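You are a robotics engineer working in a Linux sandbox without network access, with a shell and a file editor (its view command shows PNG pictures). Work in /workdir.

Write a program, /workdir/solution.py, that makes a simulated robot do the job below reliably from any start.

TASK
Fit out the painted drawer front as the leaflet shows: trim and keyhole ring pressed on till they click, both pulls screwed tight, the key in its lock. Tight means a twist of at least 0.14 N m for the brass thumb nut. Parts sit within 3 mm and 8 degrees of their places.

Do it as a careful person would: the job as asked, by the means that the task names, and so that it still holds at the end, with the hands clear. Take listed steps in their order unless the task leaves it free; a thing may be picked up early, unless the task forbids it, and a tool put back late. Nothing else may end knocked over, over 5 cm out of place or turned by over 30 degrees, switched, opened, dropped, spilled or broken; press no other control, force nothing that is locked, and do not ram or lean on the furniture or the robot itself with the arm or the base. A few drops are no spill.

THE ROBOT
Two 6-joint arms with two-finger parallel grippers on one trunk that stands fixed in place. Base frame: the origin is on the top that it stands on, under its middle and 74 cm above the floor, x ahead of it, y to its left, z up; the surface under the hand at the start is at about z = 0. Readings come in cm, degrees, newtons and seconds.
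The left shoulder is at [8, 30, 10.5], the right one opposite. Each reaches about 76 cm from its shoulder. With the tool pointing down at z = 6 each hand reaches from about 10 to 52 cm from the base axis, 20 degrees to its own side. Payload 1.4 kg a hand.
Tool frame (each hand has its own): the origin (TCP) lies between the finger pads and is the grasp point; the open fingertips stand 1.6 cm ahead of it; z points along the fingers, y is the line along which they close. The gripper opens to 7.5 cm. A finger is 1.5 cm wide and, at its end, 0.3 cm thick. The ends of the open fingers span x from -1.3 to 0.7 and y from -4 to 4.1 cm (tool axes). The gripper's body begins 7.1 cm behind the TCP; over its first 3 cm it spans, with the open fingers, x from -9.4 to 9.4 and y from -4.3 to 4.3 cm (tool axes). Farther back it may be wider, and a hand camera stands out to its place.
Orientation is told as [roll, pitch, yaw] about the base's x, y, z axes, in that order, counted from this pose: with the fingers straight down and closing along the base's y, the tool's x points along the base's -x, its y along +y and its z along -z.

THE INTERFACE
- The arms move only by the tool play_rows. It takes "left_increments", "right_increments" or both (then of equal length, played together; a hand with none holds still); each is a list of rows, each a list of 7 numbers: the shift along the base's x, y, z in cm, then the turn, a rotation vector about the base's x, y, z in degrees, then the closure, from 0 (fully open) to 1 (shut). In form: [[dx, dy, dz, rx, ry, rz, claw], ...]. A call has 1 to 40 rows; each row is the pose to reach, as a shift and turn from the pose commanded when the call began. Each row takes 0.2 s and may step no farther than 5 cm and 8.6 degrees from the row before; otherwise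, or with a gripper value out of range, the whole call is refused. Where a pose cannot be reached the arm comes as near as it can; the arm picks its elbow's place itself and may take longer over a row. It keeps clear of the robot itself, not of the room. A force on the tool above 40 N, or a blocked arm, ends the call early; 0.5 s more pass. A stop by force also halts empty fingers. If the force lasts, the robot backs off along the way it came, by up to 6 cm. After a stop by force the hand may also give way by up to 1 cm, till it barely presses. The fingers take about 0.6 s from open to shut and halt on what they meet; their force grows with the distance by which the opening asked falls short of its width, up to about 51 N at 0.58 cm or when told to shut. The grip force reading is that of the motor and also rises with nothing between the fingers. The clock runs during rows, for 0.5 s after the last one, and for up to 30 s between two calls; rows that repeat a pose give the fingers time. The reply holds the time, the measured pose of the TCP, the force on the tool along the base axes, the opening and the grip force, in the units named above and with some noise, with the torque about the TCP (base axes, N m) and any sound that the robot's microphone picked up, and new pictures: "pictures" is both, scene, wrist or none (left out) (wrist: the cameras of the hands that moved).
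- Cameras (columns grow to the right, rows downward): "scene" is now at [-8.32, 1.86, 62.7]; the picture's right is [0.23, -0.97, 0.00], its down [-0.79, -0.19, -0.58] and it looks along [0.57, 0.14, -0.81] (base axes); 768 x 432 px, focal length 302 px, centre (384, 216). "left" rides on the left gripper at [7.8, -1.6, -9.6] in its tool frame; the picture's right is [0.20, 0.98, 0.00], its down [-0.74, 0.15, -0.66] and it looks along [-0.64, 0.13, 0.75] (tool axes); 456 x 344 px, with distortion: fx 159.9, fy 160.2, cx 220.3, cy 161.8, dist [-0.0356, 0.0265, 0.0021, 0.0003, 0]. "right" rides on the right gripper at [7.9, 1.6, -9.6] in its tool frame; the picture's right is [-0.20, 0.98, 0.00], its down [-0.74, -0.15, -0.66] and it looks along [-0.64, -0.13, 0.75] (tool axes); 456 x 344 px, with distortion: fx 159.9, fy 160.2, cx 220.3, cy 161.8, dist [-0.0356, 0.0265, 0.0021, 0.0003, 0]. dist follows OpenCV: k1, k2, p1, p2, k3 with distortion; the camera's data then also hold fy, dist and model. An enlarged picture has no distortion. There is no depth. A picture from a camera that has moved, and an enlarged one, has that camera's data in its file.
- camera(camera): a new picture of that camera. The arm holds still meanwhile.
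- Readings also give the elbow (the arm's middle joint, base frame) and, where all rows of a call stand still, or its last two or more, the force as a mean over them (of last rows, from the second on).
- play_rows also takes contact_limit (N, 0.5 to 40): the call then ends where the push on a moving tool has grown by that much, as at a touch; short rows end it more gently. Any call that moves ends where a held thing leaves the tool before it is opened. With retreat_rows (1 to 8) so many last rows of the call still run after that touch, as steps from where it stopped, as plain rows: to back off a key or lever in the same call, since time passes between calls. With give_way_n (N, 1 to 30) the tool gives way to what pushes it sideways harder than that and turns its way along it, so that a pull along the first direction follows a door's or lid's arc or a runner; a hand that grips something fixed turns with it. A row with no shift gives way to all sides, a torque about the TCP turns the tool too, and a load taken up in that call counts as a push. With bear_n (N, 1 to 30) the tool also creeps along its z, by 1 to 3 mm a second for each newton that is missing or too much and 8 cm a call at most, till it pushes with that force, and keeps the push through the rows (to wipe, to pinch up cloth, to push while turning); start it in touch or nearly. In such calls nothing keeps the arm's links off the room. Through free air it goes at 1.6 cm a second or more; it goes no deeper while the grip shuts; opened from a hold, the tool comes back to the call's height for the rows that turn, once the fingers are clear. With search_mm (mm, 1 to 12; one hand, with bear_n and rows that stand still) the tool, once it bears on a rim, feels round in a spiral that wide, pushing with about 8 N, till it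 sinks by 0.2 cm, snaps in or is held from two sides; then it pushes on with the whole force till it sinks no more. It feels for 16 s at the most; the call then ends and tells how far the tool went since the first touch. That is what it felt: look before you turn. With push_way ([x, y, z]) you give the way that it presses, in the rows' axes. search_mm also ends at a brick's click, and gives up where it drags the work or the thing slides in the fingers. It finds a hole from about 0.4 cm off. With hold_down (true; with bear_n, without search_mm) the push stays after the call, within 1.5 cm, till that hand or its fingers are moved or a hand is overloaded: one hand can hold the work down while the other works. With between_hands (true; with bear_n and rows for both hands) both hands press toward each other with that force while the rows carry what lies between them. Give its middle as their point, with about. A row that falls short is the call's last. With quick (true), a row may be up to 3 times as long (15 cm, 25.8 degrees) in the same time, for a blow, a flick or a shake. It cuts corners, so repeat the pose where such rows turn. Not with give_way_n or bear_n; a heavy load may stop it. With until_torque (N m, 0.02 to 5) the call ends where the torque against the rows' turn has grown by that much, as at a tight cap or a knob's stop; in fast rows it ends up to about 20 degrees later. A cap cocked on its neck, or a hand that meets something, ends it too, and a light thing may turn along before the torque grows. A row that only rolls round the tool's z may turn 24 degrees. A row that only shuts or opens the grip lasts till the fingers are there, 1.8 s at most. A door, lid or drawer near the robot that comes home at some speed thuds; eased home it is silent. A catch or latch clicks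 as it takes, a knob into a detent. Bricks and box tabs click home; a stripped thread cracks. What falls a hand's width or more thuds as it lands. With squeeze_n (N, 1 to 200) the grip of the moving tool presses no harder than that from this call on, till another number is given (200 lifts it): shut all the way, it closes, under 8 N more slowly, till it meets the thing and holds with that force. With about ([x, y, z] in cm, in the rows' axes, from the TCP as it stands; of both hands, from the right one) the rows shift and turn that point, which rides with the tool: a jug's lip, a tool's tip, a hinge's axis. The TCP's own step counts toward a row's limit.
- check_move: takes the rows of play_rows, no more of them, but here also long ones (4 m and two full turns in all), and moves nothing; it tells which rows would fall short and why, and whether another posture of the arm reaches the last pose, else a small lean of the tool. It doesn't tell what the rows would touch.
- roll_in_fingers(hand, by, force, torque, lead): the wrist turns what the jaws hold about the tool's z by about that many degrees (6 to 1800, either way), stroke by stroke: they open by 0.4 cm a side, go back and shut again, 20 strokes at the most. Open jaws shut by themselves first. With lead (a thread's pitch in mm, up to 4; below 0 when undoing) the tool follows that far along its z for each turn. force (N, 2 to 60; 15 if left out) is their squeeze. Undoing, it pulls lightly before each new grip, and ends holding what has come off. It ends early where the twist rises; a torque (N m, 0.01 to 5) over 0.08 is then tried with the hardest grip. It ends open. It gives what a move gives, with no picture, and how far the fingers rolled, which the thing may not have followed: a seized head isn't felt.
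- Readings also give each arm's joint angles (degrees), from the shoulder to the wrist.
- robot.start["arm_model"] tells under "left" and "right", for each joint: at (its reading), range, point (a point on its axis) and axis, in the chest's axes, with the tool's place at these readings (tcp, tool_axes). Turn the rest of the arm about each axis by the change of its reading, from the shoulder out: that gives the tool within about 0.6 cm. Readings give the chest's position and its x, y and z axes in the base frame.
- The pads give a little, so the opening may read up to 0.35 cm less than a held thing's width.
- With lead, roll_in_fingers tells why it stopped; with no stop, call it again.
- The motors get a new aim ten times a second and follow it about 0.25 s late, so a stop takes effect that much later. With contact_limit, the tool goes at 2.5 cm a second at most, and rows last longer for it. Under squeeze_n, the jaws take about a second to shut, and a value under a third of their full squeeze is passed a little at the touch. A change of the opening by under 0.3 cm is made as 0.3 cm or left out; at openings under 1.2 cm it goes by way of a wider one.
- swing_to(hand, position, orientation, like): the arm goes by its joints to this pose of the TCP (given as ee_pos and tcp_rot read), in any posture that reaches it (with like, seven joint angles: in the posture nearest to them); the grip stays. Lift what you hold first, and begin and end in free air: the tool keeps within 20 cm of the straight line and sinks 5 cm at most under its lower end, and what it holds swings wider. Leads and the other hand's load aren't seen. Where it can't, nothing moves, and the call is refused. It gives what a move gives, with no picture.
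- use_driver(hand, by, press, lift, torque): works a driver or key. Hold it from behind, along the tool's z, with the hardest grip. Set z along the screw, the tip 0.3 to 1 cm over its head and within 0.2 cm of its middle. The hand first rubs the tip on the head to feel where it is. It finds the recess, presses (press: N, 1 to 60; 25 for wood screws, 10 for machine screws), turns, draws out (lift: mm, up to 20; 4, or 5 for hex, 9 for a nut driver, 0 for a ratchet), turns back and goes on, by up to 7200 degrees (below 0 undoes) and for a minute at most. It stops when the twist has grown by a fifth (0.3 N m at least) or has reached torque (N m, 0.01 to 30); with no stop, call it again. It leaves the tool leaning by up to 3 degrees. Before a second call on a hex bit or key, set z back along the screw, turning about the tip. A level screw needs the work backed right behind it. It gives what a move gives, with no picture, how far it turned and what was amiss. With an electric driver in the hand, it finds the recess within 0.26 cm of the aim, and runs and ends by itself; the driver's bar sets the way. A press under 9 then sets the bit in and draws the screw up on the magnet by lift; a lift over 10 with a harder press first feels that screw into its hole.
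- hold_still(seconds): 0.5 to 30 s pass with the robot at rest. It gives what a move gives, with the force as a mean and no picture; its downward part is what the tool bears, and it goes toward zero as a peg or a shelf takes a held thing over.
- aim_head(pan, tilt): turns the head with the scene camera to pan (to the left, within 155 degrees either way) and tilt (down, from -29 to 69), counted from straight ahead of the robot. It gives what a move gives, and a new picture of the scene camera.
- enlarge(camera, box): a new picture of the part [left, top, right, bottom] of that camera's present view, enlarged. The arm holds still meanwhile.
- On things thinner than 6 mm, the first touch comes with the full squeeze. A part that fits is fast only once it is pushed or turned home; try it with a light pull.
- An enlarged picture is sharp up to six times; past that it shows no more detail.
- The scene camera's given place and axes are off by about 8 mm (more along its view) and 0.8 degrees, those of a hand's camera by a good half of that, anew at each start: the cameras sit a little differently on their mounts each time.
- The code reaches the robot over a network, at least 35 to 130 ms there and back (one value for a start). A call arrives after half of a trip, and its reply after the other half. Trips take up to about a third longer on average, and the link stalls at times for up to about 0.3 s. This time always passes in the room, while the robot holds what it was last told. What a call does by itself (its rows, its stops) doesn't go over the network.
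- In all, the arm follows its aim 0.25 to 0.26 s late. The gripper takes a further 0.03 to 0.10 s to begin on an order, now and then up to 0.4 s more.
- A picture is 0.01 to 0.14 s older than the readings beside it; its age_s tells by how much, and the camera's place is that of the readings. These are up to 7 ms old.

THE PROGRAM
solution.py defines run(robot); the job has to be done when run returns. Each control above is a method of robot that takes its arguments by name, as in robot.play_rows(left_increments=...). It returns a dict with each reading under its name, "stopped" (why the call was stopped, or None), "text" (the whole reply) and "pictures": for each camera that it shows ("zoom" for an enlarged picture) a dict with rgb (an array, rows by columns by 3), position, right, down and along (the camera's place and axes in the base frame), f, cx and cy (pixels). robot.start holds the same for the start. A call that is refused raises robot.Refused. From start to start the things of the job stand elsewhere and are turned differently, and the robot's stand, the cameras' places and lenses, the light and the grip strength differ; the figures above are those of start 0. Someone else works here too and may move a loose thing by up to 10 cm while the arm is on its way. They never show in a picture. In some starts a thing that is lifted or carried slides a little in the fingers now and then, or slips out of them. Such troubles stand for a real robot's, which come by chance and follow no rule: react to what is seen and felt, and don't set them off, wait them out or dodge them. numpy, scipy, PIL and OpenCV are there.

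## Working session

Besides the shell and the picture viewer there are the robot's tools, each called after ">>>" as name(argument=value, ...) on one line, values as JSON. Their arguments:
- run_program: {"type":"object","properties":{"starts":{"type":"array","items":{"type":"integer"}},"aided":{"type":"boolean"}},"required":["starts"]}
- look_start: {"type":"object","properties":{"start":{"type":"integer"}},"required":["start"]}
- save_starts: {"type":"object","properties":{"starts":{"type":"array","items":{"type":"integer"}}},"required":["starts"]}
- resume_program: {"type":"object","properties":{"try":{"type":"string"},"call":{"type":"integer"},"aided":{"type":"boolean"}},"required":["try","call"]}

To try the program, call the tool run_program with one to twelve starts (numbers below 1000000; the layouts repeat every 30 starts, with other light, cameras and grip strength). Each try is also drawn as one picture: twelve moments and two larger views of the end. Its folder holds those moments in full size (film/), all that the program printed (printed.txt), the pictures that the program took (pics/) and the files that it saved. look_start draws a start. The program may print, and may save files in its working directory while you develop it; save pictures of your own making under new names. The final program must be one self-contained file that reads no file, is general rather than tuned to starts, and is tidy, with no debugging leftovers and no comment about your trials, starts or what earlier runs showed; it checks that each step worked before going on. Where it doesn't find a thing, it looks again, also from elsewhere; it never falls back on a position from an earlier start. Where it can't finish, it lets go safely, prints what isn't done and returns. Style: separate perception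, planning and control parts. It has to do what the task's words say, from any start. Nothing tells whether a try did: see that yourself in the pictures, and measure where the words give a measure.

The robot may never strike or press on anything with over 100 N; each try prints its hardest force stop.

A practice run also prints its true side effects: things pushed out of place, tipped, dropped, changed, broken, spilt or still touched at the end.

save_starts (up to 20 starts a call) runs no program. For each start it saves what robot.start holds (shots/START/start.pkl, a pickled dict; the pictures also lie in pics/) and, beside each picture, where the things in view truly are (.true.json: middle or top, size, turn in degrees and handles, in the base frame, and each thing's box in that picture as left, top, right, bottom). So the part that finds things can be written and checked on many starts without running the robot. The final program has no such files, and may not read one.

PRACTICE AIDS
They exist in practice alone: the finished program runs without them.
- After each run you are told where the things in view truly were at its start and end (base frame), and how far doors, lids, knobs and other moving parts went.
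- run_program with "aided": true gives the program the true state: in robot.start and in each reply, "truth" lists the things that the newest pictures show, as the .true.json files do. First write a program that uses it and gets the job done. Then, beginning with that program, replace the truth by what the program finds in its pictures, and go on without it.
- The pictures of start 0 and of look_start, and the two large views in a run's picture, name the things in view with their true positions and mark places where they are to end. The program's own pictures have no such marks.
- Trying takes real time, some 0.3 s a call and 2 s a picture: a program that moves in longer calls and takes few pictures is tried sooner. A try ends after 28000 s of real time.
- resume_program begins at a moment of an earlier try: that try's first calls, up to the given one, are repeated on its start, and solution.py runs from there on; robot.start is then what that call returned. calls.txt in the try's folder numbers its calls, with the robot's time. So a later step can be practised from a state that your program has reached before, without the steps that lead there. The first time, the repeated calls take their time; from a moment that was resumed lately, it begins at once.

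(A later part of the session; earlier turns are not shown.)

```bash
cd /workdir; cat src/p00_head.py src/p10_geometry.py src/p20_shapes.py
```

```text
"""Fits out a painted drawer front with two arms, in the order of its leaflet.

Lengths are in cm, angles in degrees, forces in newtons. A pose is a 4 x 4 matrix.
"""
import functools
import itertools
from dataclasses import dataclass

import cv2
import numpy as np
from scipy.spatial.transform import Rotation


# ======================================================================================
# Geometry
# ======================================================================================

X_AXIS, Y_AXIS, Z_AXIS = np.eye(3)
FINGERS_DOWN = np.diag([-1.0, 1.0, -1.0])


def unit(vector):
    vector = np.asarray(vector, float)
    return vector / max(np.linalg.norm(vector), 1e-12)


def rotation(vector):
    """The rotation matrix of a rotation vector."""
    return cv2.Rodrigues(np.radians(np.asarray(vector, float)))[0]


def rotation_vector(matrix):
    return np.degrees(Rotation.from_matrix(matrix).as_rotvec())


def make_pose(axes=np.eye(3), position=(0, 0, 0)):
    pose = np.eye(4)
    pose[:3, :3], pose[:3, 3] = axes, position
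    return pose


def flat_pose(x, y, z, yaw=0.0):
    return make_pose(rotation(yaw * Z_AXIS), (x, y, z))


def inverse(pose):
    return make_pose(pose[:3, :3].T, -pose[:3, :3].T @ pose[:3, 3])


def apply(pose, points):
    return np.asarray(points, float) @ pose[:3, :3].T + pose[:3, 3]


def carry_points(poses, points):
    """The points, given in the frame of each of the poses."""
    return points @ np.swapaxes(poses[..., :3, :3], -1, -2) + poses[..., None, :3, 3]


def nudged(pose, step):
    """The pose shifted by step[:3] and turned about its own origin by step[3:] (outer axes)."""
    return make_pose(rotation(step[3:]) @ pose[:3, :3], pose[:3, 3] + step[:3])


def shifted(pose, shift):
    return make_pose(pose[:3, :3], pose[:3, 3] + shift)


def raised(pose, height):
    return shifted(pose, height * Z_AXIS)


def turns_of(pose, count):
    """The pose, turned about its own z in so many equal steps."""
    return np.array([pose @ flat_pose(0, 0, 0, 360 * index / count) for index in range(count)])


def step_between(start, end):
    """The step for which nudged(start, step) is end."""
    return np.r_[end[:3, 3] - start[:3, 3], rotation_vector(end[:3, :3] @ start[:3, :3].T)]


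def yaw_of(pose):
    return np.degrees(np.arctan2(pose[1, 0], pose[0, 0]))


def tilt_of(pose):
    return np.degrees(np.arccos(np.clip(pose[2, 2], -1, 1)))


def turn_onto(source, target):
    """The smallest rotation that takes one direction into another."""
    axis = np.cross(source, target)
    return rotation(unit(axis) * np.degrees(np.arctan2(np.linalg.norm(axis), source @ target)))


def carried_to(lever):
    """The matrix that turns a body's small step at one point into its step at a point a lever away."""
    matrix = np.eye(6)
    matrix[:3, 3:] = np.radians(np.cross(np.eye(3), lever)).T
    return matrix


# ======================================================================================
# Models: shapes made of flat faces and convex solids
# ======================================================================================

@dataclass
class Piece:
    """A flat polygon (with a normal) or a convex solid (without one) of a single material."""
    points: np.ndarray
    material: str
    normal: np.ndarray = None
    level: float = 0.0
    weight: float = 1.0


def circle(radius, centre=(0, 0), count=40):
    angle = np.linspace(0, 2 * np.pi, count, endpoint=False)
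    return np.c_[np.cos(angle), np.sin(angle)] * radius + centre


def rectangle(half_x, half_y, centre=(0, 0)):
    return np.array([[1, 1], [-1, 1], [-1, -1], [1, -1]]) * [half_x, half_y] + centre


def at_height(outline, z):
    return np.c_[outline, np.full(len(outline), z)]


def face(outline, z, material, up=1, weight=1.0):
    return [Piece(at_height(outline, z), material, up * Z_AXIS, z, weight)]


def lathe(profile, material, centre=(0, 0), count=40, weight=1.0):
    """The convex solid of revolution through the (radius, z) pairs of the profile."""
    points = np.vstack([at_height(circle(r, centre, count), z) for r, z in profile])
    return [Piece(points, material, None, points[:, 2].mean(), weight)]


def bead(radius, z, half_height, material, centre=(0, 0)):
    angles = np.radians([-50, -25, 0, 25, 50, 75])
    return lathe(zip(radius * np.cos(angles), z + half_height * np.sin(angles)), material, centre, 16)


def prism(outline, low, high, top, side, bottom=None, weight=1.0):
    outline = np.asarray(outline, float)
    if cv2.contourArea(outline.astype(np.float32), True) < 0:
        outline = outline[::-1]
    pieces = face(outline, low, bottom or top, -1, weight)
    for a, b in zip(outline, np.roll(outline, -1, axis=0)):
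        corners = np.array([[*a, low], [*b, low], [*b, high], [*a, high]])
        pieces.append(Piece(corners, side, unit([b[1] - a[1], a[0] - b[0], 0]), (low + high) / 2, weight))
    return pieces + face(outline, high, top, 1, weight)


def tube(path, material, count=16):
    """Cones along a path of (x, y, z, radius) nodes."""
    pieces = []
    for a, b in zip(np.array(path[:-1]), np.array(path[1:])):
        axes = turn_onto(Z_AXIS, unit(b[:3] - a[:3]))
        points = np.vstack([at_height(circle(node[3], count=count), 0) @ axes.T + node[:3] for node in (a, b)])
        pieces.append(Piece(points, material, None, points[:, 2].mean()))
    return pieces


def moved(pieces, pose, weight=1.0):
    return [Piece(apply(pose, p.points), p.material, None if p.normal is None else pose[:3, :3] @ p.normal,
                  p.level + pose[2, 3], p.weight * weight) for p in pieces]


class Shape:
    """A list of pieces, stacked along the shape's z axis."""

    def __init__(self, pieces):
        self.pieces = pieces
        self.points = np.vstack([p.points for p in pieces])
        self.ends = np.cumsum([0] + [len(p.points) for p in pieces])
        self.middles = np.array([p.points.mean(axis=0) for p in pieces])
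        self.normals = np.array([np.zeros(3) if p.normal is None else p.normal for p in pieces])
        self.levels = np.array([p.level for p in pieces])
        self.radius = np.linalg.norm(self.points[:, :2], axis=1).max()
        self.low, self.high = self.points.min(axis=0), self.points.max(axis=0)
        self.corners = np.array(list(itertools.product(*zip(self.low, self.high))))

    def skin(self):
        """Points all over the shape, at most one to a cell of a fine grid."""
        sides = [np.linspace(a, b, int(np.linalg.norm(b - a) / 0.3) + 2) for piece in self.pieces if piece.normal is not None
                 for a, b in zip(piece.points, np.roll(piece.points, -1, axis=0))]
        points = np.vstack([self.points, *sides])
        points = points[np.argsort(-np.linalg.norm(points - (self.low + self.high) / 2, axis=1))]
        return points[np.unique(np.floor(points / 0.45), axis=0, return_index=True)[1]]

    def painting_order(self, eye):
        """The pieces that face the eye, the hindmost first."""
        offset = eye - self.middles
        facing = (offset * self.normals).sum(axis=1) >= 0
        depth = np.abs(eye[2] - self.levels) + 1e-6 * np.linalg.norm(offset, axis=1) * ~self.normals[:, 2].astype(bool)
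        return [i for i in np.argsort(-np.round(depth, 7), kind="stable") if facing[i]]
```

```bash
cd /workdir; cat src/p25_kit.py src/p27_parts.py src/p28_bench.py
```

```text
# ======================================================================================
# Models: the kit, its parts and the gripper
# The kit frame has its origin on the middle of the board's top, x away from the robot, y to its left.
# ======================================================================================

SHEET_LEVEL, TABLE_LEVEL = -2.0, -3.4
SHEET_OUTLINE, BOARD_OUTLINE = rectangle(16.44, 41.93, (5.78, 0)), rectangle(8.95, 23.94)
SIGNS = (1, -1)
LONG_SEAT_X, SHORT_SEAT_Y, LONG_PEG, SHORT_PEG = 7.1, 22.1, 15.0, 3.0
STUD_X, STUD_YS, STUD_HEIGHT = 1.6, (10.3, 16.7), 1.75
BARREL, BARREL_HEIGHT, LOCK_DEPTH = (0.4, 0.0), 0.8, 2.0
PEG_HEIGHT = 0.69
LEAF_SEAT = (0.555, 4.42)
LEAF_PEGS = ((1.3, 4.7), (-1.1, 3.8))
LEAF_OUTLINE = np.c_[
    [3.59, 2.12, 1.89, 0.81, 0.30, -0.59, -1.20, -1.90, -2.41, -3.19,
     -3.49, -2.27, -1.32, -0.80, 0.18, 0.81, 1.49, 2.11, 2.50, 3.00],
    [1.72, 1.54, 2.11, 1.65, 2.12, 1.45, 1.71, 0.85, 0.92, -0.14,
     -1.35, -2.04, -1.65, -2.12, -1.46, -1.72, -0.86, -0.91, 0.04, 0.25]]
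PLATE_QUARTER = np.array([(1.4, 0.6), (1.7, 1.42), (1.2, 2.2), (1.68, 3.12), (1.19, 4.0), (1.29, 4.71), (0.58, 5.42)])
PLATE_THICKNESS, EYE_THICKNESS, EYE_SPACING = 0.5, 0.6, 3.2
KEY_BOW, KEY_HOLDER = 4.6, (20.3, -38.5)


def peg(centre):
    return (lathe([(0.3, 0), (0.3, PEG_HEIGHT - 0.11)], "peg", centre, 20)
            + lathe([(0.3, PEG_HEIGHT - 0.11), (0.2, PEG_HEIGHT)], "peg_top", centre, 20))


def board_pieces():
    pieces = prism(BOARD_OUTLINE, SHEET_LEVEL, 0, "paint", "paint_side", weight=0)[:-1]
    pieces += face(BOARD_OUTLINE, 0, "paint", weight=0.3)
    pegs = []
    for s in SIGNS:
        pieces += face(rectangle(0.63, 19.73, (s * LONG_SEAT_X, 0)), 0, "bare")
        pieces += face(rectangle(4.73, 0.63, (0, s * SHORT_SEAT_Y)), 0, "bare")
        pieces += face((0.87 * LEAF_OUTLINE + [0.5, 4.445]) * [1, s], 0, "bare")
        pegs += [(x, s * y) for x, y in LEAF_PEGS]
        for t in SIGNS:
            pieces += face(circle(1.405, (s * LONG_SEAT_X, t * SHORT_SEAT_Y)), 0, "bare")
            pegs += [(s * LONG_SEAT_X, t * SHORT_SEAT_Y), (s * LONG_SEAT_X, t * LONG_PEG),
                     (s * SHORT_PEG, t * SHORT_SEAT_Y)]
        for y in STUD_YS:
            pieces += lathe([(0.3, 0), (0.3, STUD_HEIGHT - 0.23), (0.2, STUD_HEIGHT)], "steel", (STUD_X, s * y), 20)
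    pieces += [piece for centre in pegs for piece in peg(centre)]
    pieces += lathe([(0.584, 0), (0.584, BARREL_HEIGHT)], "barrel", BARREL)
    pieces += face(circle(0.584, BARREL), BARREL_HEIGHT, "bright_steel") + face(circle(0.29, BARREL), BARREL_HEIGHT, "hole")
    return pieces


def block(half_x, half_y, centre, height, weight=0.0):
    return prism(rectangle(half_x, half_y, centre), SHEET_LEVEL, SHEET_LEVEL + height, "block", "block_side", weight=weight)


def sheet_pieces():
    """The plywood sheet with the jig round the board and the rests of the pulls and the key."""
    pieces = prism(SHEET_OUTLINE, TABLE_LEVEL, SHEET_LEVEL, "sheet", "ply_edge", weight=0)[:-1]
    pieces += face(SHEET_OUTLINE, SHEET_LEVEL, "sheet", weight=0.5)
    for s in SIGNS:
        pieces += block(0.8, 4.29, (1.1, s * 33.5), 0.45, 0.3)
        for t in SIGNS:
            pieces += block(0.6, 2.5, (s * 9.6, t * 21.5), 1.0) + block(2.5, 0.6, (s * 6.5, t * 24.6), 1.0)
            pieces += block(2.08, 0.29, (-7.2, s * 34.5 + t * 2.2), 0.8)
    return pieces + block(1.4, 1.4, KEY_HOLDER, 2.0, 0.5)


def moulding_pieces(length):
    pieces = prism(rectangle(0.785, length / 2 - 0.02), 0, 1.03, "walnut", "walnut_side")
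    for y in np.linspace(-1, 1, length) * (length / 2 - 0.595):
        pieces += bead(0.437, 1.14, 0.22, "gold", (0, y))
    return pieces


def disc(radius, height, side, end):
    return face(circle(radius), 0, end, -1) + lathe([(radius, 0), (radius, height)], side) + face(circle(radius), height, end)


def washer(radius, bore, height, side, end):
    return disc(radius, height, side, end) + face(circle(bore), height, "bore") + face(circle(bore), 0, "bore", -1)


def rosette_pieces():
    pieces = disc(1.69, 1.07, "walnut_side", "walnut") + bead(0.48, 1.24, 0.24, "orange")
    return pieces + [piece for centre in circle(0.983, count=8) for piece in bead(0.368, 1.24, 0.18, "gold", centre)]


def leaf_pieces(side):
    return prism(LEAF_OUTLINE * [1, side], 0, 1.11, "teal", "teal_side")


def plate_pieces():
    half = np.vstack([[(1.89, 0)], PLATE_QUARTER, [(0, 6)], PLATE_QUARTER[::-1] * [-1, 1]])
    pieces = prism(np.vstack([half, -half]), 0, 0.47, "brass_face", "brass")
    for s in SIGNS:
        hole = circle(0.355, (0, s * EYE_SPACING))
        pieces += face(hole, 0.47, "bore") + face(hole, 0, "bore", -1)
    boss = lathe([(0.9, 0.47), (0.9, 1.15), (0.5, 1.4)], "brass_face")[0]
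    return pieces + [Piece(boss.points * [1, 1.6, 1], boss.material, None, boss.level, 0)]


def bail_pieces():
    arm = np.array([(-0.7, 3.2, 0.3, 0.27), (-1.57, 3.29, 0.3, 0.28), (-2.71, 3.61, 0.3, 0.37), (-3.8, 3.1, 0.3, 0.465),
                    (-4.16, 1.95, 0.3, 0.385), (-4.3, 1.16, 0.3, 0.385)])
    knuckle = lathe([(0.46, -1.17), (0.77, -0.68), (0.77, 0.68), (0.46, 1.17)], "brass")
    pieces = moved(knuckle, make_pose(rotation(90 * X_AXIS), (-4.3, 0, 0.3)))
    for s in SIGNS:
        eye = washer(0.85, 0.36, EYE_THICKNESS, "brass", "brass_face")
        pieces += tube(arm * [1, s, 1, 1], "brass") + moved(eye, flat_pose(0, s * EYE_SPACING, 0))
    return pieces


def nut_pieces():
    return (lathe([(1.135, 0.12), (1.135, 1.025)], "brass")
            + lathe([(0.795, 1.6), (0.605, 2.085)], "bore") + lathe([(0.605, 2.085), (0.12, 2.4)], "brass_face"))


def key_pieces():
    bow = moved(washer(1.185, 0.55, 0.48, "key", "key_face"), make_pose(rotation(90 * Y_AXIS), (-0.24, 0, KEY_BOW)))
    return lathe([(0.12, 0), (0.228, 0.15), (0.228, KEY_BOW - 1.18)], "key") + bow


KIT = Shape(sheet_pieces() + board_pieces())

OPEN_GAP, FINGERTIP = 7.5, 1.45
FINGER_TIP = [(0.62, 0, 1.38), (0.57, 0.294, 1.38), (-0.51, 0, 1.385), (-0.51, 0.294, 1.385)]
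FINGER_WAIST = [(-0.03, 0, -1.33), (0.61, 0.769, -1.34), (-1.77, 0, -0.04), (-1.77, 0.615, -0.04)]
FINGER_ROOT = [(-0.73, 0.271, -4.94), (0.665, 2.458, -5.41), (-5.39, 0.271, -3.92), (-5.39, 1.966, -3.92)]


def box_points(low, high):
    return np.array(list(itertools.product(*zip(low, high))), float)


def finger_pieces(gap):
    return [Piece((np.array(points) + [0, gap / 2, 0]) * [1, s, 1], "finger")
            for s in SIGNS for points in (FINGER_TIP + FINGER_WAIST, FINGER_WAIST + FINGER_ROOT)]


def gripper_shape(gap):
    """The fingers, whose edges count, and the carriages and housing, which only hide things."""
    reach = gap / 2 + 2.7
    boxes = [((-6.2, -reach, -7.5), (0.7, reach, -5.6)), ((-8, -5.2, -13), (0, 5.2, -7))]
    return Shape(finger_pieces(gap) + [Piece(box_points(*box), "finger", None, -8, 0) for box in boxes])


@dataclass(eq=False)
class Kind:
    """A kind of part. Its frame has its origin under it and z up, as it sits on the board."""
    name: str
    shape: Shape
    fixing: str            # "click", "lay", "screw" or "insert"
    seats: list            # its places on the board
    holes: list            # where it goes over its pegs, studs or barrel
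    entry: float           # the height above its seat at which it first meets them
    symmetry: int          # how many turns about z leave it looking the same
    pinches: list          # (middle of the pads, the tool's turns about z, width, cost); turn 0 closes along y
    floor: float = 0.25    # fingertips that come from above stay over this
    drop: float = 0.0      # it is let go this high above its seat
    rests: tuple = (0,)    # the tilts about y at which it may be found
    stops: tuple = (0,)    # the tilts at which it may be put down for a new grasp
    rights: float = 0.0    # let go at this tilt, it still falls back on its base

    @property
    def spins(self):
        """The turns about z that stand in for further pinches of a round part."""
        return self.symmetry if self.symmetry > 2 else 1


LEAST_QUALITY, SURE_QUALITY = 0.3, 0.72


@dataclass(eq=False)
class Part:
    kind: Kind
    pose: np.ndarray
    quality: float = 0.5   # how well a picture has shown it to lie so
    evidence: float = 1.0  # how much of that picture it explains
    seat: np.ndarray = None

    def outline(self):
        return apply(self.pose, self.kind.shape.skin)

    def middle(self):
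        return apply(self.pose, (self.kind.shape.low + self.kind.shape.high) / 2)


def across(width, z, *places):
    return [((0, y, z), (90, -90), width, 0.4 * abs(y)) for y in places]


def mirrored(y):
    return [(0, s * y) for s in SIGNS]


PULL_Y = sum(STUD_YS) / 2
NUT_SEAT_Z = PLATE_THICKNESS + EYE_THICKNESS
LONG_MOULDING = Kind(
    "long moulding", Shape(moulding_pieces(40)), "click", [flat_pose(s * LONG_SEAT_X, 0, 0) for s in SIGNS],
    mirrored(LONG_PEG), PEG_HEIGHT, 2, across(1.56, 0.65, 0, 2, -2, 4, -4, 7, -7))
SHORT_MOULDING = Kind(
    "short moulding", Shape(moulding_pieces(10)), "click", [flat_pose(0, s * SHORT_SEAT_Y, 0, 90) for s in SIGNS],
    mirrored(SHORT_PEG), PEG_HEIGHT, 2, across(1.56, 0.65, 0, 1.5, -1.5, 3, -3))
ROSETTE = Kind(
    "rosette", Shape(rosette_pieces()), "click",
    [flat_pose(s * LONG_SEAT_X, t * SHORT_SEAT_Y, 0) for s in SIGNS for t in SIGNS],
    [(0, 0)], PEG_HEIGHT, 8, [((0, 0, 0.65), (0, 15, 30), 3.38, 0)], rests=(0, 37, 90, 180), stops=(0, 90), rights=45)
LEAVES = [Kind(
    name, Shape(leaf_pieces(s)), "click", [flat_pose(LEAF_SEAT[0], s * LEAF_SEAT[1], 0)],
    (np.array(LEAF_PEGS) - LEAF_SEAT) * [1, s], PEG_HEIGHT, 1, [((0, 0, 0.65), (s * 22, s * 22 + 180), 3.7, 0)])
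    for name, s in (("left leaf", 1), ("right leaf", -1))]
RING = Kind(
    "keyhole ring", Shape(washer(1.3, 0.62, 0.9, "brass", "brass_face")), "click", [flat_pose(*BARREL, 0)],
    [(0, 0)], BARREL_HEIGHT, 24, [((0, 0, 0.6), (0,), 2.58, 0)], floor=0.2, rests=(0, 45, 90), rights=45)
PLATE = Kind(
    "back plate", Shape(plate_pieces()), "lay", [flat_pose(STUD_X, s * PULL_Y, 0) for s in SIGNS],
    mirrored(EYE_SPACING), STUD_HEIGHT, 2, across(3.8, 0.2, 0), floor=-0.3, drop=0.55)
BAIL = Kind(
    "bail", Shape(bail_pieces()), "lay", [flat_pose(STUD_X, s * PULL_Y, PLATE_THICKNESS) for s in SIGNS],
    mirrored(EYE_SPACING), STUD_HEIGHT - PLATE_THICKNESS, 1, [((-4.3, 0, 0.3), (90, -90), 1.54, 0)], floor=-0.15, drop=0.15)
NUT = Kind(
    "thumb nut", Shape(nut_pieces()), "screw", [flat_pose(STUD_X, s * y, NUT_SEAT_Z) for s in SIGNS for y in STUD_YS],
    [(0, 0)], STUD_HEIGHT - NUT_SEAT_Z, 24, [((0, 0, 0.6), (0,), 2.2, 0)], floor=0.2, drop=0.55,
    rests=(0, 90, 120), stops=(0, 90), rights=30)
KEY = Kind(
    "key", Shape(key_pieces()), "insert", [flat_pose(*BARREL, BARREL_HEIGHT - LOCK_DEPTH)], [(0, 0)], LOCK_DEPTH, 2,
    across(0.45, KEY_BOW, 0) + [((x, 0, KEY_BOW), (0, 180), 2.4, 8) for x in (0.3, -0.3)], rests=(0, 90), stops=(90,))
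KEY_IN_HOLDER = flat_pose(*KEY_HOLDER, SHEET_LEVEL)
LEAFLET_ORDER = [LONG_MOULDING, SHORT_MOULDING, ROSETTE, *LEAVES, RING, PLATE, BAIL, NUT, KEY]


class Relief:
    """The heights of things that stand on the table, on a grid."""
    CELL, CORNER, CELLS = 0.15, np.array([-36.0, -66.0]), (560, 880)

    def __init__(self, pieces=()):
        self.heights = np.full(self.CELLS, TABLE_LEVEL, np.float32)
        for piece in sorted(pieces, key=lambda piece: piece.points[:, 2].max()):
            cells = (((piece.points[:, :2] - self.CORNER) / self.CELL - 0.5)[:, ::-1] * 16).astype(np.int32)
            outline = cv2.convexHull(cells) if piece.normal is None else cells
            cv2.fillPoly(self.heights, [outline], float(piece.points[:, 2].max()), shift=4)
        self.widened = {}

    @classmethod
    def places(cls):
        """The middle of each cell, on the table."""
        grid = (np.stack(np.indices(cls.CELLS, np.float32), axis=-1) + 0.5) * cls.CELL + cls.CORNER
        return np.dstack([grid, np.full(cls.CELLS, TABLE_LEVEL)])

    @classmethod
    def brush(cls, radius):
        size = 2 * int(round(radius / cls.CELL)) + 1
        return cv2.getStructuringElement(cv2.MORPH_ELLIPSE, (size, size))

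    def height(self, points, margin=0.0):
        """The greatest height within the margin round each point; with a margin below zero, the least."""
        if margin not in self.widened:
            self.widened[margin] = (cv2.dilate if margin > 0 else cv2.erode)(self.heights, self.brush(abs(margin)))
        rows, columns = (np.clip(((points[..., axis] - self.CORNER[axis]) / self.CELL).astype(int), 0, self.CELLS[axis] - 1)
                         for axis in range(2))
        return self.widened[margin][rows, columns]

    def clearance(self, points, margin=0.0):
        """How far the lowest point of each set of points stays above things."""
        return (points[..., 2] - self.height(points, margin)).min(axis=-1)

    def landings(self, shape, pose, way):
        """The poses, along the way through the given one, in which the shape comes to lie on something."""
        way = way / -way[2]
        poses = np.array([shifted(pose, way * depth) for depth in np.arange(-6, 6, 0.2)])
        rooms = self.clearance(carry_points(poses, shape.skin), -0.15)
        touches = np.flatnonzero((rooms[:-1] > 0) & (rooms[1:] <= 0))
        return [shifted(poses[index], way * min(rooms[index], 0.2)) for index in touches]

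    def flat_spots(self, radius):
        """Places on and in front of the sheet where a disc of that radius would lie flat."""
        spots = np.array(list(itertools.product(np.arange(-18, 20), np.arange(-40, 41))))
        disc = np.vstack([circle(r, count=int(10 * r) + 1) for r in np.arange(radius, 0, -0.6)])
        heights = self.height(spots[:, None] + disc, 0.45)
        return np.c_[spots, heights[:, 0]][np.ptp(heights, axis=1) < 0.05]


class Bench:
    """What is known to be on the table."""

    def __init__(self):
        self.parts = [Part(KEY, KEY_IN_HOLDER)]
        self.clutter = Relief()
        self.refuted = []
        self.made = {}

    def loose(self, kind=None):
        return [part for part in self.parts if part.seat is None and kind in (None, part.kind)]

    def free_seats(self, kind):
        return [seat for seat in kind.seats if not any(part.seat is seat for part in self.parts)]

    def refute(self, part):
        """Forgets a part that a closer look hasn't found, and distrusts its place."""
        self.parts.remove(part)
        self.refuted.append(part.pose[:3, 3])

    def revise(self, things, outdated):
        """Takes in newly seen things, each a list of the parts that it may be, the likeliest first.

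        Each thing becomes one part at most, and of each kind no more are kept than the board has seats for.
        """
        things = things + [[part] for part in self.loose() if part not in outdated]
        options = []
        for index, thing in enumerate(things):
            doubts = sum(np.linalg.norm(place - thing[0].pose[:3, 3]) < 2 for place in self.refuted)
            options += [(part.quality * (part.evidence / thing[0].evidence) ** 2 * 0.7 ** doubts, index, part) for part in thing]
        chosen = {}
        for merit, index, part in sorted(options, key=lambda option: -option[0]):
            room = len(self.free_seats(part.kind)) - sum(other.kind is part.kind for other in chosen.values())
            if index not in chosen and room > 0 and merit > LEAST_QUALITY:
                chosen[index] = part
        self.parts = [part for part in self.parts if part.seat is not None] + list(chosen.values())

    def remembered(self, make, parts):
        key = (make, *((part.kind.name, part.pose.tobytes(), part.seat is None) for part in parts))
        if key not in self.made:
            pieces = list(KIT.pieces)
            for part in parts:
                pieces += moved(part.kind.shape.pieces, part.pose, 0 if part.seat is None else 0.3)
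            self.made = dict([*self.made.items()][-3:] + [(key, make(pieces))])
        return self.made[key]

    def scenery(self, without=()):
        """The kit and the parts as one shape, in which the edges of loose parts don't count."""
        return self.remembered(Shape, [part for part in self.parts if part not in without])

    def relief(self, without=()):
        return self.remembered(Relief, [part for part in self.parts if part not in without])
```

```bash
cd /workdir; cat src/p30_vision.py
```

```text
# ======================================================================================
# Perception: fitting the models to pictures
# ======================================================================================

COLOURS = {
    "table": (80, 74, 68), "sheet": (175, 160, 130), "ply_edge": (110, 95, 65), "block": (180, 148, 98),
    "block_side": (135, 105, 65), "paint": (210, 120, 42), "paint_side": (115, 55, 28),
    "bare": (172, 142, 92), "peg": (125, 95, 58), "peg_top": (190, 152, 102), "steel": (150, 146, 140),
    "barrel": (150, 85, 35), "bright_steel": (185, 185, 185), "hole": (25, 18, 12),
    "walnut": (88, 62, 48), "walnut_side": (55, 36, 28), "gold": (215, 158, 48), "orange": (215, 100, 35),
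    "teal": (45, 128, 112), "teal_side": (28, 85, 72), "brass": (140, 100, 32), "brass_face": (150, 110, 36),
    "bore": (85, 60, 22), "key": (125, 118, 105), "key_face": (125, 112, 90), "finger": (45, 44, 42),
}
MATERIALS = list(COLOURS)
SHINY = ("brass", "brass_face", "bore", "steel", "key", "key_face", "barrel")
GROUNDS = ("table", "sheet", "block", "paint", "bare")
MIRROR_TINTS = {"brass": (0.25, 0.75, -0.2)}
NEAR_PLANE, EDGE_SPACING = 0.5, 2.7


def tones(rgb):
    """Two hue measures and a brightness; their differences hardly depend on the light."""
    logs = np.log(np.asarray(rgb, np.float32) + 8)
    red, green, blue = logs[..., 0], logs[..., 1], logs[..., 2]
    return np.stack([red - green, (red + green) / 2 - blue, 0.15 * red + 0.25 * green + 0.1 * blue], axis=-1)


def contrast(inner, outer):
    """The change of tones across an edge; zero where shine makes it unsure. Brass walls mirror the ground."""
    if inner in MIRROR_TINTS and outer in GROUNDS:
        return -np.array(MIRROR_TINTS[inner])
    change = tones(COLOURS[outer]) - tones(COLOURS[inner])
    return 0 * change if np.linalg.norm(change) < 0.45 and (inner in SHINY or outer in SHINY) else change


CONTRASTS = np.array([[contrast(inner, outer) for outer in MATERIALS] for inner in MATERIALS])


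class View:
    """A picture without distortion, and the pose of its camera."""

    def __init__(self, rgb, focal, centre, pose):
        self.rgb, self.focal, self.centre, self.pose = rgb, focal, np.asarray(centre, float), pose
        self.size = np.array(rgb.shape[1::-1])

    def smooth(self):
        return cv2.GaussianBlur(self.rgb.astype(np.float32), (0, 0), 0.7)

    def halved(self):
        width, height = self.size // 2
        rgb = cv2.resize(self.rgb[:2 * height, :2 * width], (width, height), interpolation=cv2.INTER_AREA)
        return View(rgb, self.focal / 2, self.centre / 2, self.pose)

    def cropped(self, low, high):
        return View(self.rgb[low[1]:high[1], low[0]:high[0]], self.focal, self.centre - low, self.pose)

    def window(self, points, margin):
        """The corners of the part of the picture that shows the points."""
        pixels = self.project(points)
        low = np.clip(pixels.min(axis=0) - margin, 0, self.size - 8).astype(int)
        return low, np.clip(pixels.max(axis=0) + margin, low + 8, self.size).astype(int)

    def pixels(self, in_camera):
        return self.centre + self.focal * in_camera[..., :2] / np.maximum(in_camera[..., 2:], 1e-3)

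    def project(self, points):
        return self.pixels(apply(inverse(self.pose), points))

    def scale(self, place):
        """Pixels to the centimetre at that place."""
        return self.focal / max(apply(inverse(self.pose), place)[2], 5)

    def rays(self, pixels):
        slopes = (np.asarray(pixels, float) - self.centre) / self.focal
        return np.concatenate([slopes, np.ones_like(slopes[..., :1])], axis=-1) @ self.pose[:3, :3].T

    def on_level(self, pixels, z):
        """Where the rays through the pixels meet the level z."""
        rays = self.rays(pixels)
        return self.pose[:3, 3] + rays * (z - self.pose[2, 3]) / np.minimum(rays[..., 2:], -1e-3)

    def inside(self, pixels, margin=0):
        return np.all((pixels >= margin) & (pixels < self.size - margin), axis=-1)

    def shows(self, points):
        return self.inside(self.project(points)).all()

    def sample(self, pixels, image=None):
        grid = (pixels - 0.5).astype(np.float32)
        return cv2.remap(self.smooth if image is None else image, grid[..., 0], grid[..., 1], cv2.INTER_LINEAR,
                         borderMode=cv2.BORDER_REPLICATE)

    def limits(self):
        """Planes (normal, offset) in the camera's frame that bound what it shows, with a small margin."""
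        low, high = (-20 - self.centre) / self.focal, (self.size + 20 - self.centre) / self.focal
        return np.array([[0, 0, 1, -NEAR_PLANE], [1, 0, -low[0], 0], [0, 1, -low[1], 0],
                         [-1, 0, high[0], 0], [0, -1, high[1], 0]])


def clip_polygon(points, planes):
    for plane in planes:
        side = points @ plane[:3] + plane[3]
        if len(points) == 0 or side.min() >= 0:
            continue
        after, side_after = np.roll(points, -1, axis=0), np.roll(side, -1)
        crosses = (side >= 0) != (side_after >= 0)
        share = side / np.where(crosses, side - side_after, 1)
        both = np.stack([points, points + share[:, None] * (after - points)], axis=1)
        points = both[np.c_[side >= 0, crosses]]
    return points


class Drawing:
    """What a view would show of some bodies, which are (shape, pose) pairs, the hindmost first."""

    def __init__(self, view, bodies, under=None):
        self.view, self.under = view, under
        self.ids = np.zeros(view.rgb.shape[:2], np.int32) if under is None else under.ids.copy()
        self.materials = [MATERIALS.index("table")] if under is None else list(under.materials)
        self.levels = [TABLE_LEVEL] if under is None else list(under.levels)
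        self.outlines = [self.draw(shape, pose) for shape, pose in bodies]

    def draw(self, shape, pose):
        view, planes, outlines = self.view, self.view.limits(), []
        to_camera = inverse(view.pose) @ pose
        if np.any((apply(to_camera, shape.corners) @ planes[:, :3].T + planes[:, 3]).max(axis=0) < 0):
            return outlines
        points = apply(to_camera, shape.points)
        sides = points @ planes[:, :3].T + planes[:, 3]
        hidden = (np.maximum.reduceat(sides, shape.ends[:-1]) < 0).any(axis=1)
        cut = (np.minimum.reduceat(sides, shape.ends[:-1]) < 0).any(axis=1)
        levels = np.minimum.reduceat(apply(pose, shape.points)[:, 2], shape.ends[:-1])
        for index in shape.painting_order(inverse(to_camera)[:3, 3]):
            if hidden[index]:
                continue
            piece, outline = shape.pieces[index], points[shape.ends[index]:shape.ends[index + 1]]
            if piece.normal is None:
                outline = outline[outline[:, 2] > NEAR_PLANE]
                outline = outline[cv2.convexHull(view.pixels(outline).astype(np.float32), returnPoints=False)[:, 0]]
            if cut[index]:
                outline = clip_polygon(outline, planes)
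            if len(outline) < 3:
                continue
            pixels = view.pixels(outline)
            if cv2.contourArea(pixels.astype(np.float32), True) < 0:
                outline, pixels = outline[::-1], pixels[::-1]
            cv2.fillPoly(self.ids, [np.round((pixels - 0.5) * 16).astype(np.int32)], len(self.materials), shift=4)
            outlines.append((len(self.materials), piece.weight, outline))
            self.materials.append(MATERIALS.index(piece.material))
            self.levels.append(levels[index])
        return outlines

    def material_map(self):
        return np.array(self.materials, np.uint8)[self.ids]

    def level_map(self):
        """The least height that what each pixel shows may have."""
        return np.array(self.levels, np.float32)[self.ids]

    def edges(self, body, spacing):
        """Evenly spaced samples of a body's visible edges between different materials."""
        view, outlines = self.view, [o for o in self.outlines[body] if o[1] > 0]
        if not outlines:
            return None
        starts = np.vstack([o[2] for o in outlines])
        ends = np.vstack([np.roll(o[2], -1, axis=0) for o in outlines])
        owner = np.repeat(np.arange(len(outlines)), [len(o[2]) for o in outlines])
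        run = view.pixels(ends) - view.pixels(starts)
        length = np.linalg.norm(run, axis=1) + 1e-9
        total = np.cumsum(length)
        marks = np.arange(spacing / 2, total[-1], spacing)
        index = np.searchsorted(total, marks)
        share = (1 - (total[index] - marks) / length[index])[:, None]
        near, far = (1 - share) / starts[index, 2:], share / ends[index, 2:]
        points = (near * starts[index] + far * ends[index]) / (near + far)
        normals = run[index, ::-1] * [1, -1] / length[index, None]
        pixels = view.pixels(points)
        keep = view.inside(pixels, 4)
        points, normals, pixels, owner = points[keep], normals[keep], pixels[keep], owner[index][keep]
        inner, outer = (self.ids[tuple((pixels + side * normals).astype(int).T[::-1])] for side in (-1.5, 1.8))
        ids, materials = np.array([o[0] for o in outlines])[owner], np.array(self.materials)
        points = apply(view.pose, points)
        keep = (inner == ids) & (outer < ids) & (materials[inner] != materials[outer])
        if self.under is not None and len(self.under.levels) > 1:
            keep &= points[:, 2] > np.array(self.levels)[self.under.ids[tuple(pixels.astype(int).T[::-1])]] - 0.4
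        if not keep.any():
            return None
        return Edges(view, points[keep], pixels[keep], normals[keep], materials[inner[keep]],
                     materials[outer[keep]], np.array([o[1] for o in outlines])[owner[keep]])


@dataclass
class Edges:
    """Edge samples of a model in one view, and how far from them the picture shows its edges."""
    view: View
    points: np.ndarray
    pixels: np.ndarray
    normals: np.ndarray
    inner: np.ndarray
    outer: np.ndarray
    weights: np.ndarray
    offsets: np.ndarray = None
    strengths: np.ndarray = None

    def search(self, reach):
        """Finds, along each normal, the nearby change of colour that suits the two materials best."""
        stride = max(0.5, reach / 14)
        steps = np.arange(-np.ceil(reach / stride) - 3, np.ceil(reach / stride) + 4) * stride
        lines = self.pixels[:, None] + steps[None, :, None] * self.normals[:, None]
        along = self.normals[:, None, ::-1] * [1, -1] * max(1.0, stride)
        colour = sum(self.view.sample(lines + side * along) for side in (-1, 0, 1)) / 3
        tone = tones(colour)
        change = tone[:, 4:] - tone[:, :-4]
        expected = CONTRASTS[self.inner, self.outer]
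        size = np.linalg.norm(expected, axis=1, keepdims=True)
        unsure = size == 0
        magnitude = np.linalg.norm(change, axis=2)
        matching = np.einsum("nsk,nk->ns", change, expected / np.maximum(size, 1e-6))
        response = np.where(unsure, magnitude, np.maximum(matching, 0) ** 2 / (magnitude + 1e-6))
        middle, rows = steps[2:-2], np.arange(len(lines))
        peaks = (response[:, 1:-1] >= response[:, :-2]) & (response[:, 1:-1] > response[:, 2:])
        best = 1 + np.argmax(peaks * response[:, 1:-1] * np.exp(-0.5 * (middle[1:-1] / (0.7 * reach)) ** 2), axis=1)
        self.strengths = peaks[rows, best - 1] * response[rows, best] / np.where(unsure, 0.3, 0.6 * size)[:, 0]
        self.offsets = middle[best] + stride * self.centre_of_change(colour, best + 2)
        self.strengths *= self.view.inside(self.pixels + self.offsets[:, None] * self.normals, 2)
        return self

    @staticmethod
    def centre_of_change(colour, index):
        """Where, counted from the index, each line of colours is half way through its change."""
        window = np.clip(index[:, None] + np.arange(-3, 4), 0, colour.shape[1] - 1)
        local = colour[np.arange(len(colour))[:, None], window]
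        slope = np.maximum(np.einsum("nsk,nk->ns", np.diff(local, axis=1), local[:, -1] - local[:, 0]), 0) ** 2
        return slope @ (np.arange(6) - 2.5) / (slope.sum(axis=1) + 1e-9)

    def trust(self):
        return self.weights * np.clip((self.strengths - 0.12) / 0.4, 0, 1)

    def linearised(self, change, origin):
        """Residuals in pixels once the body has undergone a change, and their slopes for a further step."""
        view, points = self.view, apply(change, self.points)
        in_camera = apply(inverse(view.pose), points)
        residuals = ((view.pixels(in_camera) - self.pixels) * self.normals).sum(axis=1) - self.offsets
        slope = np.c_[self.normals, -(self.normals * in_camera[:, :2]).sum(axis=1) / in_camera[:, 2]]
        slope = slope * (view.focal / in_camera[:, 2:]) @ view.pose[:3, :3].T
        return residuals, np.c_[slope, np.radians(np.cross(points - origin, slope))]


@dataclass
class Fit:
    pose: np.ndarray
    covariance: np.ndarray
    match: float = 0.0


def spread(shift, turn, axes=np.eye(3), lever=np.zeros(3)):
    """The covariance of a pose that may shift along and turn about the axes, about a point a lever away."""
    mixing = np.zeros((6, 6))
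    mixing[:3, :3] = axes * shift
    mixing[3:, 3:] = axes * turn
    mixing[:3, 3:] = np.radians(np.cross(lever, mixing[3:, 3:].T)).T
    return mixing @ mixing.T


def fit_shape(views, shape, prior, covariance, width, behind=(), in_front=(), enough=0.0, tries=8):
    """Moves a shape until its edges lie on those of the views, which at first may be `width` pixels off.

    It is drawn toward the prior pose as firmly as the covariance says. Until the match is good enough,
    it is tried again from other poses round about.
    """
    grounds = [Drawing(view, behind) for view in views]
    steps = np.random.default_rng(0).multivariate_normal(np.zeros(6), covariance, tries - 1)
    fits = []
    for step in (np.zeros(6), *steps):
        fits.append(settle(grounds, shape, nudged(prior, step), prior, covariance, width / (1.5 if fits else 1), in_front))
        if fits[-1].match >= enough:
            break
    return max(fits, key=lambda fit: fit.match)


def settle(grounds, shape, pose, prior, covariance, width, in_front):
    """One fit from a first pose, with edge searches that narrow step by step."""
    firmness = np.linalg.inv(covariance)
    finest = max(ground.view.focal for ground in grounds)
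    for reach in [reach for reach in (40, 28, 20, 14, 9, 6) if reach <= width] + [4, 3, 2]:
        found = [Drawing(ground.view, [(shape, pose), *in_front], ground).edges(0, EDGE_SPACING) for ground in grounds]
        found = [edges.search(max(2.0, reach * edges.view.focal / finest)) for edges in found if edges is not None]
        if not found:
            return Fit(prior, covariance)
        drawn = inverse(pose)
        widths = np.concatenate([np.full(len(e.points), max(2.0, reach * e.view.focal / finest)) for e in found])
        trust = np.concatenate([e.trust() for e in found])
        for narrowing in (0.8, 0.6, 0.45, 0.3, 0.3):
            residuals, slopes = map(np.concatenate, zip(*(e.linearised(pose @ drawn, pose[:3, 3]) for e in found)))
            weights = trust / (1 + (residuals / (narrowing * widths)) ** 2) ** 2 / (0.45 * widths) ** 2
            normal = slopes.T @ (slopes * weights[:, None]) + firmness
            step = np.linalg.solve(normal, firmness @ step_between(pose, prior) - slopes.T @ (weights * residuals))
            pose = nudged(pose, step)
    counted = np.concatenate([e.weights for e in found])
    match = (np.minimum(2 * trust, counted) / (1 + (residuals / 1.2) ** 4)).sum() / (counted.sum() + 1)
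    return Fit(pose, np.linalg.inv(normal), match)
```

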